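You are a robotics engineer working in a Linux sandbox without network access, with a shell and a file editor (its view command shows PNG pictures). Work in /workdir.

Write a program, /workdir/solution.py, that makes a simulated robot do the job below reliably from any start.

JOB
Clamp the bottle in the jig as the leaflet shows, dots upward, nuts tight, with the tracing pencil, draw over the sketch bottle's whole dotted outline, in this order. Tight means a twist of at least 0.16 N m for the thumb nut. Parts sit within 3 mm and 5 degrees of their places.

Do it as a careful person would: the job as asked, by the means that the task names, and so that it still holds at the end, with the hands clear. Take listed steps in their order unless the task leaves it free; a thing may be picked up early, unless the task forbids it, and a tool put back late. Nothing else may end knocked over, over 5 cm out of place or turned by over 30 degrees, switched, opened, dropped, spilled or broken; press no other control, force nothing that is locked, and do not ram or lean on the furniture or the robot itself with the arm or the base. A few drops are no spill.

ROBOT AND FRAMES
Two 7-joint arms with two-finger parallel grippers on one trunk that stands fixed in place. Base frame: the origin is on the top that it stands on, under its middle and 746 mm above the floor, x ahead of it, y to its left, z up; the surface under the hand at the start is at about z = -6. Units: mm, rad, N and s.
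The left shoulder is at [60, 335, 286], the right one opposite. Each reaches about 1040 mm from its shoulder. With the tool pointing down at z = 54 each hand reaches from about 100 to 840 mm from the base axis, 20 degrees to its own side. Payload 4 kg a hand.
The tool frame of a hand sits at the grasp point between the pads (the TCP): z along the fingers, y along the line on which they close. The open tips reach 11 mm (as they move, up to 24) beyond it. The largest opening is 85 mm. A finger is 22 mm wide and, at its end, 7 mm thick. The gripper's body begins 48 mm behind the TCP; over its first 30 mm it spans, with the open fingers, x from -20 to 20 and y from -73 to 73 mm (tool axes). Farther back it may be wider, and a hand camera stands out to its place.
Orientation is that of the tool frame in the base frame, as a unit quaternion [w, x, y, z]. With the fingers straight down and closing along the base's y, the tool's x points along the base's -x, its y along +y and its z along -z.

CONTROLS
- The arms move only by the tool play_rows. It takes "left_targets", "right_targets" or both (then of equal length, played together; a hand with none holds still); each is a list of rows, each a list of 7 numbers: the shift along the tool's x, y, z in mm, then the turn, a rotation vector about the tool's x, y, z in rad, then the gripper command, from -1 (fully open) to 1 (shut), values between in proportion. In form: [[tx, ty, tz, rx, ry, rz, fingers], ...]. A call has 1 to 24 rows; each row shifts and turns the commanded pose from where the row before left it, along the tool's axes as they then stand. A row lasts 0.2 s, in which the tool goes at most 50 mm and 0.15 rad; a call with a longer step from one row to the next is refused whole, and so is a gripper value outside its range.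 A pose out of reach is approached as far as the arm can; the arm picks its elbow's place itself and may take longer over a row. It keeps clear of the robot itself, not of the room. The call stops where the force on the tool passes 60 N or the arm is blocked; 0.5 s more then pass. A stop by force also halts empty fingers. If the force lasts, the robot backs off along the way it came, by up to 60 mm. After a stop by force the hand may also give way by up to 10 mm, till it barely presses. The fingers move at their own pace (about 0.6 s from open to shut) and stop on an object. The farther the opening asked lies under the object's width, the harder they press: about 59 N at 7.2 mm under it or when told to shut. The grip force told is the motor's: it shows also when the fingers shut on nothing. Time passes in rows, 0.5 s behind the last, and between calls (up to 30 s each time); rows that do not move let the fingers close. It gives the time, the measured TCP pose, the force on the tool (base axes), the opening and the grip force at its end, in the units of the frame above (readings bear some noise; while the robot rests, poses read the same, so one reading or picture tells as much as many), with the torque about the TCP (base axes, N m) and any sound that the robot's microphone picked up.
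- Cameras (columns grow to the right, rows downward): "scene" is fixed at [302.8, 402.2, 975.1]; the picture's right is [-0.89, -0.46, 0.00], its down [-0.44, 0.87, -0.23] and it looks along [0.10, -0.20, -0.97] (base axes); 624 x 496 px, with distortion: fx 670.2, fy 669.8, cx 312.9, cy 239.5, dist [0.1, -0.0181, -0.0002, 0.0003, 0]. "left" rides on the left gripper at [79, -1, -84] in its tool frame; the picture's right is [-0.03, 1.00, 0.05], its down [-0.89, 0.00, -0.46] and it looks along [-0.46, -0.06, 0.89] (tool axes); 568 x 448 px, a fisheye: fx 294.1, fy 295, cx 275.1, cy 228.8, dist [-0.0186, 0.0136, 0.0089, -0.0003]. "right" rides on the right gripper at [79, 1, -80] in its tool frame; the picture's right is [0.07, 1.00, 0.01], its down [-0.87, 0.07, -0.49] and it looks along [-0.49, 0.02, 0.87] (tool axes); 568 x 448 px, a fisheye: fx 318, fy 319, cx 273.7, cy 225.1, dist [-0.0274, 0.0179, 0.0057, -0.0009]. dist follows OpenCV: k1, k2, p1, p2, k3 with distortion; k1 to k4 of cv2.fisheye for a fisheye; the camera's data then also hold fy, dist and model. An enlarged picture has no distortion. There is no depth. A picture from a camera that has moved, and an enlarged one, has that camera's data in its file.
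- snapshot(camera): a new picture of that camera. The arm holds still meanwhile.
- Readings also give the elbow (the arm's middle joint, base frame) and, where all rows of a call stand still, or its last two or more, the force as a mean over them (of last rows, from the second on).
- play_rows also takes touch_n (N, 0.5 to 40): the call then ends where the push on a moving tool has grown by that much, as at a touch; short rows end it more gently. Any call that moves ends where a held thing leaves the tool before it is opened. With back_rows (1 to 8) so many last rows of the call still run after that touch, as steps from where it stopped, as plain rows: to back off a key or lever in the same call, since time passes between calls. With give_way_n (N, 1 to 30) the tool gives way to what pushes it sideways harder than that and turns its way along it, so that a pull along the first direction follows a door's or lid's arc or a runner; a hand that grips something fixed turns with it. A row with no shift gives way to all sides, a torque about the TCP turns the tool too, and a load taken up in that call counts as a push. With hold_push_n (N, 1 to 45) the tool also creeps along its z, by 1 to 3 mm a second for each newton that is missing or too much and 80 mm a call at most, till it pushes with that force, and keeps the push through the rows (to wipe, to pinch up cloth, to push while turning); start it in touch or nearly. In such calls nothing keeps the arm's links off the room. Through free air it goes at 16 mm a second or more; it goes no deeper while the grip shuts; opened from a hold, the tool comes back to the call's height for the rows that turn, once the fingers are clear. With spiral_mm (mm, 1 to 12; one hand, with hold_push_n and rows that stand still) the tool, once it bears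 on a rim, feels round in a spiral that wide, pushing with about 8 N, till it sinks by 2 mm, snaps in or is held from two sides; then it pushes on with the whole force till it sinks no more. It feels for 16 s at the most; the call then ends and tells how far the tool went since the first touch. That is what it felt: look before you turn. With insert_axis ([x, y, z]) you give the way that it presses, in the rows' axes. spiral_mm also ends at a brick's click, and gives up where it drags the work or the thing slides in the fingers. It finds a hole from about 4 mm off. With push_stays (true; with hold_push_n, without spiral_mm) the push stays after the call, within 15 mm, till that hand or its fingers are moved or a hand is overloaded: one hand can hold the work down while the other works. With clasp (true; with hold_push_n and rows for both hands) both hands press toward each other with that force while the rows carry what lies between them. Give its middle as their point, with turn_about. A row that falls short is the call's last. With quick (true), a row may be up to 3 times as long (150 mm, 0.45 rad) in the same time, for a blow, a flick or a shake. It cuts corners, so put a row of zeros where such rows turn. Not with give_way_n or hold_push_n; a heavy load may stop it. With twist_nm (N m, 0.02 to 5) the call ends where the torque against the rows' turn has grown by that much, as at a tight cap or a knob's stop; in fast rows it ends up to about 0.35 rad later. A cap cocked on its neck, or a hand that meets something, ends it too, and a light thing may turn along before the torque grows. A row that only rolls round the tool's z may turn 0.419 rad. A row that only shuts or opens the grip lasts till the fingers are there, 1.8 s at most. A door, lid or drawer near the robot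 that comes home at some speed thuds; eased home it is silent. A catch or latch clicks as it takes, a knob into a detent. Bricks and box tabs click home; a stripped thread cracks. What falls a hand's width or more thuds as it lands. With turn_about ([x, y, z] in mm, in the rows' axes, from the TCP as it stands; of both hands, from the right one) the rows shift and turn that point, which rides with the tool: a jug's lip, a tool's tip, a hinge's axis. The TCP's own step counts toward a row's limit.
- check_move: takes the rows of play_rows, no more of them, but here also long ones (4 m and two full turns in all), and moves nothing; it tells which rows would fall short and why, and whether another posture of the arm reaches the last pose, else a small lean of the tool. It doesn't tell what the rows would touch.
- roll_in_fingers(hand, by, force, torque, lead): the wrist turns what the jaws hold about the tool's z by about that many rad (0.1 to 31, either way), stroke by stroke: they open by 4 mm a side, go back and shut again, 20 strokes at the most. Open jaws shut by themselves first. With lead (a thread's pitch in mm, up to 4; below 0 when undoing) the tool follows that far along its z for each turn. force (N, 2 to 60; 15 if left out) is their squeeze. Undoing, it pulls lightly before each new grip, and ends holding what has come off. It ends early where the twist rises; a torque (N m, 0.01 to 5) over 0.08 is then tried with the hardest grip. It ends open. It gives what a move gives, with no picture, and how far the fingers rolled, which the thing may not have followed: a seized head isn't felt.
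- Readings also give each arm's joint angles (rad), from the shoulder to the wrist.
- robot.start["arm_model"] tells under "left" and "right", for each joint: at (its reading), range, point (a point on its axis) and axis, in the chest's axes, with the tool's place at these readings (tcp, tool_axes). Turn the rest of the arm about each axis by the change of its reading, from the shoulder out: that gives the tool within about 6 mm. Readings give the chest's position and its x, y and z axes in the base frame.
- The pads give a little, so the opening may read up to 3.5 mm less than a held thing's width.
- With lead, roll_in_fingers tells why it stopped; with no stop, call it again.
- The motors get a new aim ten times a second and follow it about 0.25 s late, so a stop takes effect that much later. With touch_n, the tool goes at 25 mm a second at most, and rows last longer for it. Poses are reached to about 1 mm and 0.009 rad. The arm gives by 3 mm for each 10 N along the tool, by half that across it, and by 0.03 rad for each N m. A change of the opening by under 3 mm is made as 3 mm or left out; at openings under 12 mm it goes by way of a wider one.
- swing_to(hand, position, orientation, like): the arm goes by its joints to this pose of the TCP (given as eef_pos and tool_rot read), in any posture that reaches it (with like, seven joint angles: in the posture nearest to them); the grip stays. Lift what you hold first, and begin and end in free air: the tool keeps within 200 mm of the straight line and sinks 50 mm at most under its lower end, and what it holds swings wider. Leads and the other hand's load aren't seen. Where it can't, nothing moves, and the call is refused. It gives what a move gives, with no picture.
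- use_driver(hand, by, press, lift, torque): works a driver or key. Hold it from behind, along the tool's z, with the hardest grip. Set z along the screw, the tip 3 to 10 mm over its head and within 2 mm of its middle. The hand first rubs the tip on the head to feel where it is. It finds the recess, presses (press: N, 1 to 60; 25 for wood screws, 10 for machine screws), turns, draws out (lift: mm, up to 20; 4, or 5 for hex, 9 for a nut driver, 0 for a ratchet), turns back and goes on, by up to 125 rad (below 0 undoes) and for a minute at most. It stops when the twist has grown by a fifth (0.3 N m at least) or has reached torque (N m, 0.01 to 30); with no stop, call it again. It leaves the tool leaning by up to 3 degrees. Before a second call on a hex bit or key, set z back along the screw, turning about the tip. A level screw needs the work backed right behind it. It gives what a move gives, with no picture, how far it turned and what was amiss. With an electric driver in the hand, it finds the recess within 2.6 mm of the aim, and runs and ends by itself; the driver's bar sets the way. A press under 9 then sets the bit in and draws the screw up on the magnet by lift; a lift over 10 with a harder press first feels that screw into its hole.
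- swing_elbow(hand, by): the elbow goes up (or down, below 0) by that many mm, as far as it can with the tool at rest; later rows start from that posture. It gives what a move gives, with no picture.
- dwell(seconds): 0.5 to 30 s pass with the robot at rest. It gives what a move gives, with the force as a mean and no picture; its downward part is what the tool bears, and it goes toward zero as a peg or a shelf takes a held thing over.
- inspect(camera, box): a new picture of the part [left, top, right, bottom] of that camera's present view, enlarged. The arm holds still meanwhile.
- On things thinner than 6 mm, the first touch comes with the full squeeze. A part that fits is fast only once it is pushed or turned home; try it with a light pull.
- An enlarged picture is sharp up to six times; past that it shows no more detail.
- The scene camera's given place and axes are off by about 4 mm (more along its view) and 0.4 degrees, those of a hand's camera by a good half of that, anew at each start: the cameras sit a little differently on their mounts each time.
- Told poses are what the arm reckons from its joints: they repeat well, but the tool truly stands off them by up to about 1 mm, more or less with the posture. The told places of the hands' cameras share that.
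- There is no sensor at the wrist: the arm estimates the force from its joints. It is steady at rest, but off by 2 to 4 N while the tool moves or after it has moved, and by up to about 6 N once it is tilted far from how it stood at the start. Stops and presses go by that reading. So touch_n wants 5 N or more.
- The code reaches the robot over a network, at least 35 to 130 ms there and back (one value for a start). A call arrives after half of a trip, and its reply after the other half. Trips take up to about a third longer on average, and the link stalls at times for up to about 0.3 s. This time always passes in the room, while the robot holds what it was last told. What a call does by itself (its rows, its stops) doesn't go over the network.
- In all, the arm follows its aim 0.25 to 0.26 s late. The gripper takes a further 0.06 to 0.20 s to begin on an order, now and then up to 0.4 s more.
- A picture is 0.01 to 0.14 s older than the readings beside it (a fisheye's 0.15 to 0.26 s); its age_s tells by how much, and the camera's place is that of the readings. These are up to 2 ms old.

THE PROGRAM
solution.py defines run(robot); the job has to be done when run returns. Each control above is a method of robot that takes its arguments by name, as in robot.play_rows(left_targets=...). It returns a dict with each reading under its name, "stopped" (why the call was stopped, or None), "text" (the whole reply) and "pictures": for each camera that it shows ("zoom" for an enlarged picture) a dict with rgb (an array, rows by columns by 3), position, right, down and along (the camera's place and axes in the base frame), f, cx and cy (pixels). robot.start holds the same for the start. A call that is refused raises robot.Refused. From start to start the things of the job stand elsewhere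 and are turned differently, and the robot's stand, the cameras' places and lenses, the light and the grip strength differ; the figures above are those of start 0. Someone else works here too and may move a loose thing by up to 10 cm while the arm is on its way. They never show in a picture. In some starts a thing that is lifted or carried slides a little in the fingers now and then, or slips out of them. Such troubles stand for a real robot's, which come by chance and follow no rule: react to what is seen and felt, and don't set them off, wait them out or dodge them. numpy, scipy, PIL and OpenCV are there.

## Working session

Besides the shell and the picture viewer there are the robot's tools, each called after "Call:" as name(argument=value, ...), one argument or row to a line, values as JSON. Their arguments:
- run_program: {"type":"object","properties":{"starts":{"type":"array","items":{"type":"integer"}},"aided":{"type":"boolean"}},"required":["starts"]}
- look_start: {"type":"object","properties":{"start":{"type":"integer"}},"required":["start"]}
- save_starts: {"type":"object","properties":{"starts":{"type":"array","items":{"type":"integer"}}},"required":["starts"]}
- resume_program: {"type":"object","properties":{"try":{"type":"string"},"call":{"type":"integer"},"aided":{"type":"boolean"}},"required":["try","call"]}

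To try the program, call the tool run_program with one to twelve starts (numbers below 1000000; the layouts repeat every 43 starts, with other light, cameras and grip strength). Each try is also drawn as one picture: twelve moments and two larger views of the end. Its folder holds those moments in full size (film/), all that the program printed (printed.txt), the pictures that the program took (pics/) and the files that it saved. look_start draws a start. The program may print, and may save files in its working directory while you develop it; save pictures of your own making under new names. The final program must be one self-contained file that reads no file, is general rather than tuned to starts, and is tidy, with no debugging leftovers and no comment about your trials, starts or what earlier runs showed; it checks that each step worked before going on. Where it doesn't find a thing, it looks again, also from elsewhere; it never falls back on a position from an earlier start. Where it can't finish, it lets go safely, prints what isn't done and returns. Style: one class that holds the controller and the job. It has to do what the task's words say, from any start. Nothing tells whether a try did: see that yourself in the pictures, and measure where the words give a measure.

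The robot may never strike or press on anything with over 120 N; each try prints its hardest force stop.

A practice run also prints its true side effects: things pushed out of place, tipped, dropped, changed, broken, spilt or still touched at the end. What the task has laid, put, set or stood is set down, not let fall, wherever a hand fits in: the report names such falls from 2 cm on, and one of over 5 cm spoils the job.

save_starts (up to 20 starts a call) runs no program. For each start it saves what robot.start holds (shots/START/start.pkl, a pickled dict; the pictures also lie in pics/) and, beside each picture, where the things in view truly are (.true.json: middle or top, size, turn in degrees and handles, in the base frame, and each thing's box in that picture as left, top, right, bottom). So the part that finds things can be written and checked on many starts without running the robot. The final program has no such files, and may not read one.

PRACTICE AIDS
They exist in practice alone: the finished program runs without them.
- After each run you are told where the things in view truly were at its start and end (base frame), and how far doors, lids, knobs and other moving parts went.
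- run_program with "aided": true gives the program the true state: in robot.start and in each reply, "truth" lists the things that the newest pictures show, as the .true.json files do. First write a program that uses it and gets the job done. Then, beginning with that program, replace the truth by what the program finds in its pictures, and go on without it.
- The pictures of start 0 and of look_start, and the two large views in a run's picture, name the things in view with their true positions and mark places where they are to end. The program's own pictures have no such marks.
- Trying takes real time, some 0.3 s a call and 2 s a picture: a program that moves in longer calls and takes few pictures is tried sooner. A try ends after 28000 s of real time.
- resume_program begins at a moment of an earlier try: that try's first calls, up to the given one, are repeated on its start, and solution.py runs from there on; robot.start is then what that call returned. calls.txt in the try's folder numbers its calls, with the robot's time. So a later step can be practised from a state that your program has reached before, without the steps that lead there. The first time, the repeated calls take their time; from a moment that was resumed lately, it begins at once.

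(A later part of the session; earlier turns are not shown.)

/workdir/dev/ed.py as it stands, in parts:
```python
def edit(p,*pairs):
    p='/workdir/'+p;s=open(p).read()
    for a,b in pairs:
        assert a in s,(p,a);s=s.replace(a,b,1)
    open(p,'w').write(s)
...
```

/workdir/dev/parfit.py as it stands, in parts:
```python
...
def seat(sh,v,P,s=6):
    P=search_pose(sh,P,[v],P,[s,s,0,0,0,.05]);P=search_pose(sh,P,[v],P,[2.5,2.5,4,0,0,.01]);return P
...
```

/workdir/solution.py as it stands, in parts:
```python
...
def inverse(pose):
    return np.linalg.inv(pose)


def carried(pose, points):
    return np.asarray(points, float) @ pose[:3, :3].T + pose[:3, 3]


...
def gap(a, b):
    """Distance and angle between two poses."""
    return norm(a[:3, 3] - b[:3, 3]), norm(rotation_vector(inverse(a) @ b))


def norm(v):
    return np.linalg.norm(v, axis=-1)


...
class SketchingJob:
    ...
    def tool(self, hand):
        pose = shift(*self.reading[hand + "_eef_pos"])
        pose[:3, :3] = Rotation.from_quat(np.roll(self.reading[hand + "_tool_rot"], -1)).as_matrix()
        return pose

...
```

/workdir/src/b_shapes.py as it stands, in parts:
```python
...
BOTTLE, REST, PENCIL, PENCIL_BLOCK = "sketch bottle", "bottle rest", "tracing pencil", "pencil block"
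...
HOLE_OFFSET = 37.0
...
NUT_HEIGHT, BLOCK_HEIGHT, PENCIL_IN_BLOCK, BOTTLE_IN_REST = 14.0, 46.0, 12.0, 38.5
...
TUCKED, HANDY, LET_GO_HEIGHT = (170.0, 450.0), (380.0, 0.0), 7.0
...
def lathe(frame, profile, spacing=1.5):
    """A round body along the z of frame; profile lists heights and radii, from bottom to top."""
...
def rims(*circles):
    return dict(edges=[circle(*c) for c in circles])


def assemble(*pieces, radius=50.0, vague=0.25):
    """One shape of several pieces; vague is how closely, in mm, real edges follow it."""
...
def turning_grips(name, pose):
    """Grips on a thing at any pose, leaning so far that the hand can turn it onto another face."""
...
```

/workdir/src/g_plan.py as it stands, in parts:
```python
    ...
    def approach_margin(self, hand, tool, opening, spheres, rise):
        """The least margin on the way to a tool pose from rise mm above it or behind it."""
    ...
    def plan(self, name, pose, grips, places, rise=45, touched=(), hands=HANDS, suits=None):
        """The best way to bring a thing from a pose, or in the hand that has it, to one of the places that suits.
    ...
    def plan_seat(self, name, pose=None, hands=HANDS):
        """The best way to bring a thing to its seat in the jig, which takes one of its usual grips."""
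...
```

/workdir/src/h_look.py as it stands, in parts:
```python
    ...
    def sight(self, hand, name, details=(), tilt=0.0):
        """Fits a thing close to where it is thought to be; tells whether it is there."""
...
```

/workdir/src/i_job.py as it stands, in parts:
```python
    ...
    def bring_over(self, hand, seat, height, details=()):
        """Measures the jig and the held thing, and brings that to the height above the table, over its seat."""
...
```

```bash
cd /workdir && ls && wc -l solution.py src/* && cat dev/build.sh && awk 'length>130' solution.py | wc -l
```

```text
dev
pics
runs
shots
solution.py
src
start0
  2538 solution.py
   142 src/a_geometry.py
   325 src/b_shapes.py
   140 src/c_fit.py
   142 src/d0_spot.py
   140 src/d1_dots.py
   241 src/e_arm.py
   146 src/f_robot.py
   389 src/g_plan.py
   123 src/h_look.py
   115 src/h_search.py
   332 src/i_job.py
   259 src/j_draw.py
    70 src/k_steps.py
     4 src/z_run.py
  5106 total
#!/bin/sh
# build.sh [experiment.py]: library + experiment, or the plain program without the notes
cd /workdir
if [ -n "$1" ]; then cat $(ls src/*.py | grep -v z_run) dev/exp_head.py "$1" > solution.py; else cat src/*.py | grep -vE '^ *self\.(note|keep_skin)\(' > solution.py; fi
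python3 -m py_compile solution.py && rm -rf __pycache__
15
```

```bash
cd /workdir && awk 'length>130 {print FILENAME":"FNR": "length": "$0}' src/*.py | grep -v "self.note("; cd dev; export OMP_NUM_THREADS=1; (timeout 900 python3 kin.py 0 15 31 > /tmp/kin_1531.txt 2>&1 &)
```

```text
src/b_shapes.py:173: 136:     for spot, lean, toward, spin in itertools.product(spots, (0, 0.4, 0.75, 1.05), np.arange(12) * np.pi / 6, np.arange(4) * np.pi / 2):
src/b_shapes.py:248: 135:                     rims((NUT_HEIGHT * Z, 11.6, 70), (4 * Z, 11.7, 50), (NUT_HEIGHT * Z, 3.8, 40), (0 * Z, 6.9, 40), (0 * Z, 3.8, 30)),
src/g_plan.py:17: 134:         camera, wrist, elbow, shoulder = carried(inverse(self.room), [stand[key] for key in ("camera", "wrist", "elbow", "shoulder")])
src/g_plan.py:113: 133:         """Follows a way, and tells whether to its end. After a stop the hand goes back a little, and later ways avoid that place."""
src/g_plan.py:148: 144:                 self.reading = self.robot.swing_to(hand=hand, position=tool[:3, 3].tolist(), orientation=list(self.reading[hand + "_tool_rot"]),
src/g_plan.py:173: 133:         rings = [(*ring, 0) for ring in (TUCKED, (320, 250), (450, 250), (600, 380))] + [(240, 380, spin) for spin in (0, -1.3, 1.3)]
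src/g_plan.py:180: 135:                 yield hides + 2 * np.mean(norm(area[:, :2] - [x, y]) < 240) - min(abs(y), 550) / 1500 + (height + radius) / 2000, place
src/g_plan.py:229: 137:                 (self.approach_margin(hand, pose @ grip, width + gape, around, 45) * share, gape) for gape, share in ((20, 1), (9, 0.6)))
src/g_plan.py:278: 132:             return "hand" in (self.plan(name, lying, turning_grips(name, lying), places) if places else self.plan_seat(name, lying))
src/g_plan.py:280: 137:         ends = np.unique([side * np.pi / 2 * axis for axis, _, _ in shape.get("pinches", []) if not axis[2] for side in (1, -1)], axis=0)
src/g_plan.py:290: 132:         """The shift of the jig that suits the planner best, or else eases a tight spot. In all it goes 4 cm and 0.4 rad at most."""
src/h_look.py:68: 132:             cost = 4 * (hand != self.busy) + 2 * gap(tool, self.aims[hand])[1] + 10 * lean - 30 * share + 0.3 * gap(tool, wanted)[0]
src/i_job.py:97: 131:         """Slides the jig by its end stop to where the planner finds a way, or else out of a tight spot; tells whether it could."""
src/i_job.py:151: 136:             self.bring_over(hand, seat, entry + 4, [(seat[0, 3], side * HOLE_OFFSET, z) for side in sides for z in (entry - 16, entry)])
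src/i_job.py:172: 139:             seated = self.sight(hand, name, tilt=0.03) and np.less(gap(seat, self.poses[name]), (7 if name == BOTTLE else 2.7, 0.07)).all()
```

```bash
cd /workdir && for spec in b_shapes:171,176 b_shapes:246,250 g_plan:15,19 g_plan:112,114 g_plan:146,151 g_plan:170,182 g_plan:226,232 g_plan:275,292 h_look:64,71 i_job:96,98 i_job:148,153 i_job:169,175; do f=${spec%%:*}; r=${spec##*:}; echo "--- $f $r"; sed -n ${r}p src/$f.py; done
```

```text
--- b_shapes 171,176
    """Ways to press on the spots with shut fingers. A hold is a cost, a tool pose in the jig's frame and a width."""
    holds = []
    for spot, lean, toward, spin in itertools.product(spots, (0, 0.4, 0.75, 1.05), np.arange(12) * np.pi / 6, np.arange(4) * np.pi / 2):
        tool = turn(toward * Z) @ turn(lean * Y) @ pointing_down(0, 0, 0, spin)
        corners = carried(tool, tip_corners(0))
        if (lean or not spin) and spot[1] * tool[1, 2] < 14:
--- b_shapes 246,250
def nut_shape():
    return assemble(lathe(np.eye(4), [(4, 11.8), (NUT_HEIGHT, 11.8)]), lathe(np.eye(4), [(0, 7), (4, 7)]),
                    rims((NUT_HEIGHT * Z, 11.6, 70), (4 * Z, 11.7, 50), (NUT_HEIGHT * Z, 3.8, 40), (0 * Z, 6.9, 40), (0 * Z, 3.8, 30)),
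                    radius=12.0)

--- g_plan 15,19
        if self.room is None:
            return np.inf
        camera, wrist, elbow, shoulder = carried(inverse(self.room), [stand[key] for key in ("camera", "wrist", "elbow", "shoulder")])
        fronts = ((camera, 15), (wrist, -60), (elbow, -65 - stand["sway"]))
        side = max(620, shoulder[0] + 40)
--- g_plan 112,114
    def drive(self, hand, way):
        """Follows a way, and tells whether to its end. After a stop the hand goes back a little, and later ways avoid that place."""
        passed = [self.aims[hand], *way[:self.advance(hand, way)]]
--- g_plan 146,151
        if abs(twist) > 1.3 and min(self.rooms(hand, tool, self.kit_spheres(), self.other_arm(hand))[:4]) > sway + 20:
            with suppress(self.robot.Refused):
                self.reading = self.robot.swing_to(hand=hand, position=tool[:3, 3].tolist(), orientation=list(self.reading[hand + "_tool_rot"]),
                                                   like=[swing - twist, lean * float(np.cos(twist)), 0, elbow, 0, bend, roll])
                self.aims[hand] = self.tool(hand)
            if gap(tool, self.tool(hand))[0] > 4:
--- g_plan 170,182
        area = carried(leaflet, [(x, y, 20) for x in np.linspace(-420, 440, 16) for y in np.linspace(-420, -10, 8)])
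        eye = self.lens("scene")["pose"][:3, 3]
        rays = unit(area - eye)
        rings = [(*ring, 0) for ring in (TUCKED, (320, 250), (450, 250), (600, 380))] + [(240, 380, spin) for spin in (0, -1.3, 1.3)]
        for azimuth, (radius, height, spin) in itertools.product(np.linspace(-2.6, 2.6, 27), rings):
            x, y = arm["shoulder"][:2] + radius * np.array([np.cos(azimuth), np.sin(azimuth)])
            place = pointing_down(x, y, self.table + height, azimuth + spin)
            if self.margin(hand, place, 85, kit) > 0 and clearance(arm, place, 85, kit) > 30:
                spheres = swept(arm, [place])
                hides = (norm(np.cross(rays[:, None], spheres[:, :3] - eye)) < spheres[:, 3]).any(1).mean()
                yield hides + 2 * np.mean(norm(area[:, :2] - [x, y]) < 240) - min(abs(y), 550) / 1500 + (height + radius) / 2000, place

    def make_way(self, hand, needed, room=55.0):
--- g_plan 226,232
            if 30 - cost <= best["merit"]:
                continue
            taking, gape = (30, 0) if holder else max(
                (self.approach_margin(hand, pose @ grip, width + gape, around, 45) * share, gape) for gape, share in ((20, 1), (9, 0.6)))
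            for index, place in enumerate(places):
                if taking < 0 or taking - cost <= best["merit"]:
                    break
--- g_plan 275,292
        def goes_on(rotations, place):
            lying = shift(z=-LET_GO_HEIGHT) @ place
            places = self.places_on_table(name, [place[:2, 3]], rotations)
            return "hand" in (self.plan(name, lying, turning_grips(name, lying), places) if places else self.plan_seat(name, lying))

        ends = np.unique([side * np.pi / 2 * axis for axis, _, _ in shape.get("pinches", []) if not axis[2] for side in (1, -1)], axis=0)
        stages = [([0 * X], partial(goes_on, []))]
        if not upright:
            stages += [([0 * X], None), (ends, partial(goes_on, [0 * X]))]
            stages += [] if pose is None else [([rotation_vector(pose)], partial(goes_on, ends))]
        plans = (self.plan(name, pose, grips, self.places_on_table(name, self.free_spots(name), rotations), suits=suits)
                 for rotations, suits in stages)
        return next((plan for plan in plans if "hand" in plan), dict(merit=-np.inf))

    def plan_shift(self, planner):
        """The shift of the jig that suits the planner best, or else eases a tight spot. In all it goes 4 cm and 0.4 rad at most."""
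        def ease(pose):
            ends = carried(pose, grid((STUD_X, STOP_X), (-HOLE_OFFSET, HOLE_OFFSET), [0]))[:, :2]
--- h_look 64,71
            tool = pointing_down(0, 0, 0, yaw) @ turn(lean * Y)
            wanted = shift(*(point + share * distance * Z - carried(tool, self.mounts[hand][:3, 3] - aside * X))) @ tool
            tool = within_reach(self.arms[hand], wanted)
            margin = self.margin(hand, tool, self.opening(hand), kit)
            cost = 4 * (hand != self.busy) + 2 * gap(tool, self.aims[hand])[1] + 10 * lean - 30 * share + 0.3 * gap(tool, wanted)[0]
            options.append((margin - 200 * (margin < 0) - cost - self.doubt(hand, tool), hand, tool))
        _, hand, tool = max(options, key=lambda option: option[:2])
        self.travel(hand, tool)
--- i_job 96,98
    def shift_jig(self, planner):
        """Slides the jig by its end stop to where the planner finds a way, or else out of a tight spot; tells whether it could."""
        plan = self.plan_shift(planner)
--- i_job 148,153
        entry = {BELLY_CHOCK: PEG_TOP, BOTTLE: BOTTLE_IN_JIG + 22}.get(name, STUD_TOP)
        sides = [NUT_SIDES[name]] if name in NUTS else [] if name == BOTTLE else [-1, 1]
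        for _ in range(3):
            self.bring_over(hand, seat, entry + 4, [(seat[0, 3], side * HOLE_OFFSET, z) for side in sides for z in (entry - 16, entry)])
            if self.lower(hand, self.holding_at(hand, seat)):
                break
--- i_job 169,175
            height = self.nut_height(hand, name)
            seated = height is not None and height < THREAD_TOP - NUT_IN_JIG + 3.5
        else:
            seated = self.sight(hand, name, tilt=0.03) and np.less(gap(seat, self.poses[name]), (7 if name == BOTTLE else 2.7, 0.07)).all()
        if seated:
            self.fitted.append(name)
        del (self.lost if seated else self.poses)[name]
```

```bash
cd /workdir && cat /tmp/kin_1531.txt | tail -20; awk 'length>130' src/*.py | grep -v "self.note(" | wc -l; cat dev/ed.py; sed -n 160,168p src/b_shapes.py; sed -n 176,182p src/b_shapes.py
```

```text
15/0 sim 996 cpu 115 r-17/5/P r-15/5/B PAST l-2 true 8 worst -5 shift jig base -31 [tightsecond thumb nut: urn the second thumb nut]
31/0 sim 1046 cpu 185 r-11/5/B PAST r-10/3/P PAST l15 true 25 worst -2 shift jig base -26 [tightsecond thumb nut: urn the second thumb nut]
15
def edit(p,*pairs):
    p='/workdir/'+p;s=open(p).read()
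    for a,b in pairs:
        assert a in s,(p,a);s=s.replace(a,b,1)
    open(p,'w').write(s)
def between(p,a,b,new):
    p='/workdir/'+p;s=open(p).read();i=s.index(a);k=s.index(b,i+1) if b else len(s);open(p,'w').write(s[:i]+new+s[k:])
    return (pair(PAD_WIDTH / 2, box(pad, pad + PAD_THICKNESS, tip - PAD_LENGTH, tip))
            + pair(8, box(pad + PAD_THICKNESS, pad + 14.5, tip - 42, tip - 6))
            + pair(20, [(pad + 1, tip - 40), (pad + 8, tip - 37.5), (pad + 30, tip - 45), (pad + 34, tip - 53),
                        (70, tip - 92), (68, tip - 106), (35, -100), (6, -82)])
            + [part(-20, 20, [(-22, -48), (22, -48), (-43, -80), (43, -80)]),
               part(-38, 38, box(-43, 43, -160, -78)), part(-62, 0, box(-21, 21, -128, -86)),
               part(40, 102, box(-17, 17, -125, -76)), part(0, 82, box(-46, 46, -180, -136)),
               part(-44, 44, box(-44, 44, -350, -160))])

        if (lean or not spin) and spot[1] * tool[1, 2] < 14:
            holds.append((12 * lean ** 2, shift(*spot - corners[corners[:, 2] < corners[:, 2].min() + 1].mean(0)) @ tool, 0))
    return holds


def gripping_holds():
    """Ways to grip the bottle at either end of its outline, with the pads flat on its facets."""
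```

```bash
cd /workdir/dev && cp -r ../src /tmp/src_ctx14a && python3 - <<'EOF'
from ed import edit
edit('src/b_shapes.py',
("""    holds = []
    for spot, lean, toward, spin in itertools.product(spots, (0, 0.4, 0.75, 1.05), np.arange(12) * np.pi / 6, np.arange(4) * np.pi / 2):
""","""    holds, bearings = [], np.arange(12) * np.pi / 6
    for spot, lean, toward, spin in itertools.product(spots, (0, 0.4, 0.75, 1.05), bearings, bearings[::3]):
"""),
("""    return assemble(lathe(np.eye(4), [(4, 11.8), (NUT_HEIGHT, 11.8)]), lathe(np.eye(4), [(0, 7), (4, 7)]),
                    rims((NUT_HEIGHT * Z, 11.6, 70), (4 * Z, 11.7, 50), (NUT_HEIGHT * Z, 3.8, 40), (0 * Z, 6.9, 40), (0 * Z, 3.8, 30)),
                    radius=12.0)
""","""    edges = rims((NUT_HEIGHT * Z, 11.6, 70), (4 * Z, 11.7, 50), (NUT_HEIGHT * Z, 3.8, 40), (0 * Z, 6.9, 40), (0 * Z, 3.8, 30))
    return assemble(lathe(np.eye(4), [(4, 11.8), (NUT_HEIGHT, 11.8)]), lathe(np.eye(4), [(0, 7), (4, 7)]), edges, radius=12.0)
"""))
edit('src/g_plan.py',
("""        camera, wrist, elbow, shoulder = carried(inverse(self.room), [stand[key] for key in ("camera", "wrist", "elbow", "shoulder")])
""","""        points = [stand[key] for key in ("camera", "wrist", "elbow", "shoulder")]
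        camera, wrist, elbow, shoulder = carried(inverse(self.room), points)
"""),
('"""Follows a way, and tells whether to its end. After a stop the hand goes back a little, and later ways avoid that place."""',
 '"""Follows a way, and tells whether to its end. After a stop the hand backs off, and later ways avoid that place."""'),
("""            with suppress(self.robot.Refused):
                self.reading = self.robot.swing_to(hand=hand, position=tool[:3, 3].tolist(), orientation=list(self.reading[hand + "_tool_rot"]),
                                                   like=[swing - twist, lean * float(np.cos(twist)), 0, elbow, 0, bend, roll])
""","""            joints = [swing - twist, lean * float(np.cos(twist)), 0, elbow, 0, bend, roll]
            with suppress(self.robot.Refused):
                self.reading = self.robot.swing_to(hand=hand, position=tool[:3, 3].tolist(),
                                                   orientation=list(self.reading[hand + "_tool_rot"]), like=joints)
"""),
("""        rings = [(*ring, 0) for ring in (TUCKED, (320, 250), (450, 250), (600, 380))] + [(240, 380, spin) for spin in (0, -1.3, 1.3)]
""","""        rings = [(*ring, 0) for ring in (TUCKED, (320, 250), (450, 250), (600, 380))]
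        rings += [(240, 380, spin) for spin in (0, -1.3, 1.3)]
"""),
("""                yield hides + 2 * np.mean(norm(area[:, :2] - [x, y]) < 240) - min(abs(y), 550) / 1500 + (height + radius) / 2000, place
""","""                covers = np.mean(norm(area[:, :2] - [x, y]) < 240)
                yield hides + 2 * covers - min(abs(y), 550) / 1500 + (height + radius) / 2000, place
"""),
("""            taking, gape = (30, 0) if holder else max(
                (self.approach_margin(hand, pose @ grip, width + gape, around, 45) * share, gape) for gape, share in ((20, 1), (9, 0.6)))
""","""            takings = ((self.approach_margin(hand, pose @ grip, width + gape, around, 45) * share, gape)
                       for gape, share in ((20, 1), (9, 0.6)))
            taking, gape = (30, 0) if holder else max(takings)
"""),
("""            return "hand" in (self.plan(name, lying, turning_grips(name, lying), places) if places else self.plan_seat(name, lying))

        ends = np.unique([side * np.pi / 2 * axis for axis, _, _ in shape.get("pinches", []) if not axis[2] for side in (1, -1)], axis=0)
""","""            plan = self.plan(name, lying, turning_grips(name, lying), places) if places else self.plan_seat(name, lying)
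            return "hand" in plan

        level_axes = [axis for axis, _, _ in shape.get("pinches", []) if not axis[2]]
        ends = np.unique([side * np.pi / 2 * axis for axis in level_axes for side in (1, -1)], axis=0)
"""),
('"""The shift of the jig that suits the planner best, or else eases a tight spot. In all it goes 4 cm and 0.4 rad at most."""',
 '"""The shift of the jig that suits the planner best, or else eases a tight spot: 4 cm and 0.4 rad at most in all."""'))
edit('src/h_look.py',
("""            cost = 4 * (hand != self.busy) + 2 * gap(tool, self.aims[hand])[1] + 10 * lean - 30 * share + 0.3 * gap(tool, wanted)[0]
""","""            effort = 4 * (hand != self.busy) + 2 * gap(tool, self.aims[hand])[1]
            cost = effort + 10 * lean - 30 * share + 0.3 * gap(tool, wanted)[0]
"""))
edit('src/i_job.py',
('"""Slides the jig by its end stop to where the planner finds a way, or else out of a tight spot; tells whether it could."""',
 '"""Slides the jig by its end stop to where the planner finds a way, or out of a tight spot; tells whether it could."""'),
("""        for _ in range(3):
            self.bring_over(hand, seat, entry + 4, [(seat[0, 3], side * HOLE_OFFSET, z) for side in sides for z in (entry - 16, entry)])
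""","""        pins = [(seat[0, 3], side * HOLE_OFFSET, z) for side in sides for z in (entry - 16, entry)]
        for _ in range(3):
            self.bring_over(hand, seat, entry + 4, pins)
"""),
("""            seated = self.sight(hand, name, tilt=0.03) and np.less(gap(seat, self.poses[name]), (7 if name == BOTTLE else 2.7, 0.07)).all()
""","""            tolerance = 7 if name == BOTTLE else 2.7, 0.07
            seated = self.sight(hand, name, tilt=0.03) and np.less(gap(seat, self.poses[name]), tolerance).all()
"""))
EOF
sed -n 120,182p ../src/i_job.py; ./build.sh; python3 lint.py; awk 'length>130' ../solution.py | wc -l
```

```text
        """Measures the jig and the held thing, and brings that to the height above the table, over its seat."""
        over, bottom = at_height(seat, height), SHAPES[self.held[hand][0]]["skin"][:, 2].min()
        for _ in range(3):
            tool = self.holding_at(hand, at_height(seat, max(height + 35, STUD_TOP + 15 - bottom)))
            rooms = partial(self.rooms, hand, kit=self.kit_spheres(), neighbour=self.other_arm(hand)[:1])
            lookouts = [within_reach(self.arms[hand], tool @ shift(y=y)) for y in (-40, 40, -20, 20, 0)]
            self.travel(hand, max(lookouts, key=lambda pose: min(12, *rooms(pose)) - self.doubt(hand, pose, 10)))
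            if self.watch(hand, JIG, details):
                break
        else:
            raise Trouble("the jig base isn't at rest")
        self.confirm_grip(hand)
        above = self.holding_at(hand, over)
        self.move(hand, within_reach(self.arms[hand], at_height(above, self.aims[hand][2, 3] - 10)), 20)
        self.feel(hand, shift(z=8) @ above)
        self.confirm_grip(hand)
        self.settle(hand, self.holding_at(hand, over))

    # ------------------------------------------------------------ building the jig

    def mount(self, name):
        """Sets a chock, the bottle, the clamp bar or a nut in its place."""
        if name in self.fitted:
            return
        if name in self.lost and self.is_seated(self.measure_jig(), name):
            return
        plan = self.fetch(name, partial(self.plan_seat, name))
        hand, seat = plan["hand"], inverse(self.poses[JIG]) @ plan["place"]
        entry = {BELLY_CHOCK: PEG_TOP, BOTTLE: BOTTLE_IN_JIG + 22}.get(name, STUD_TOP)
        sides = [NUT_SIDES[name]] if name in NUTS else [] if name == BOTTLE else [-1, 1]
        pins = [(seat[0, 3], side * HOLE_OFFSET, z) for side in sides for z in (entry - 16, entry)]
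        for _ in range(3):
            self.bring_over(hand, seat, entry + 4, pins)
            if self.lower(hand, self.holding_at(hand, seat)):
                break
            self.move(hand, self.holding_at(hand, at_height(seat, entry + 15)), 4, touch_n=25)
        else:
            raise Trouble(f"the {name} doesn't go into its place")
        if name == BOTTLE:
            self.rise(hand, 1.5)
            self.move(hand, nudged(self.aims[hand], self.poses[JIG], [3, 0, 0, 0, 0, 0]), 1, pressing=True, touch_n=15)
        self.let_go(hand, 85)
        self.lost[name] = self.poses[name]
        if not (self.watch(hand, JIG) and self.is_seated(hand, name) or self.is_seated(self.measure_jig(), name)):
            raise Trouble(f"the {name} doesn't sit in its place")

    def is_seated(self, hand, name):
        """Looks whether a part sits in its place in the jig, and notes it as fitted or as lost."""
        seat = self.poses[name] = self.seats(name)[0][0]
        if name in NUTS:
            height = self.nut_height(hand, name)
            seated = height is not None and height < THREAD_TOP - NUT_IN_JIG + 3.5
        else:
            tolerance = 7 if name == BOTTLE else 2.7, 0.07
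            seated = self.sight(hand, name, tilt=0.03) and np.less(gap(seat, self.poses[name]), tolerance).all()
        if seated:
            self.fitted.append(name)
        del (self.lost if seated else self.poses)[name]
        return seated

    def lower(self, hand, goal):
        """Lowers the held thing onto its seat, easing it over edges that catch; tells whether it got there."""
        left, before = self.feel(hand, shift(z=-3) @ goal, 8) - 3, np.inf
undefined attempt trouble
2548 lines; >120: 52 >130: 0 >140: 0
0
```

```bash
cd /workdir && cp solution.py /tmp/solution_046.py && cd dev && export OMP_NUM_THREADS=1 && (nohup python3 kin.py 0 > /tmp/kin0_ctx14.txt 2>&1 &) && (nohup python3 kin.py 2 > /tmp/kin2_ctx14.txt 2>&1 &) ; sleep 2; grep -n "self.note\|keep_skin\|open(" /workdir/solution.py | head; tail -75 /workdir/solution.py
```

```text
                    self.look_at_tip(hand)
        raise Trouble("the pencil doesn't go into its block")

    # ------------------------------------------------------------ the whole job

    def recover(self):
        """After trouble, notes what has left the fingers and gets both hands up into free air."""
        self.rest(1.5)
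        for hand in HANDS:
            with suppress(Trouble):
                self.check_hold(hand)
            self.aims[hand] = self.tool(hand)
            low = self.table + 150 - self.aims[hand][2, 3]
            if low > 0:
                self.rise(hand, low, 8)
            self.unwind(hand)

    def attempt(self, step, tries=8):
        """Carries a step out, trying other ways after trouble; gives the last trouble if none worked."""
        self.spoilt.clear()
        for _ in range(tries):
            try:
                step()
                return None
            except (Trouble, self.robot.Refused) as trouble:
                reason = str(trouble)
            if self.busy:
                self.spoilt.append((self.busy, self.last_goal))
            with suppress(self.robot.Refused):
                self.recover()
        return reason

    def steps(self):
        yield "finding the kit", self.survey
        for name in (BELLY_CHOCK, NECK_CHOCK, BOTTLE, BAR, *NUTS):
            yield f"fitting the {name}", partial(self.mount, name)
            if name == BOTTLE:
                yield "turning the dots upward", self.align_bottle
        for name in NUTS:
            yield f"tightening the {name}", partial(self.screw, name)
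        yield "tracing the outline", self.draw
        yield "putting the pencil back", self.put_pencil_back
        yield "checking the bottle", partial(self.align_bottle, 2.5, 0.07)

    def put_away(self):
        """Sets down whatever the hands hold."""
        for hand, (name, _) in list(self.held.items()):
            if name == PENCIL and len(self.spoilt) < 2:
                self.put_pencil_back()
                continue
            rotation = rotation_vector(self.tool(hand) @ self.held[hand][1])
            plan = self.plan(name, None, [], self.places_on_table(name, self.free_spots(name), [rotation]))
            if "hand" in plan:
                self.set_down(hand, plan["place"])

    def stand_clear(self):
        for hand in HANDS:
            if self.tool(hand)[2, 3] < self.table + 220:
                self.travel(hand, within_reach(self.arms[hand], at_height(self.aims[hand], self.table + 240)))

    def run(self):
        steps = list(self.steps())
        for index, (_, step) in enumerate(steps):
            reason = self.attempt(step)
            if reason:
                self.attempt(self.put_away)
                print(f"Stopped, as {reason}. Not done: " + ", ".join(title for title, _ in steps[index:]) + ".")
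                break
        else:
            print("The bottle is clamped, its outline is traced and the pencil is back in its block.")
        self.attempt(self.stand_clear, 2)


def run(robot):
    SketchingJob(robot).run()
```

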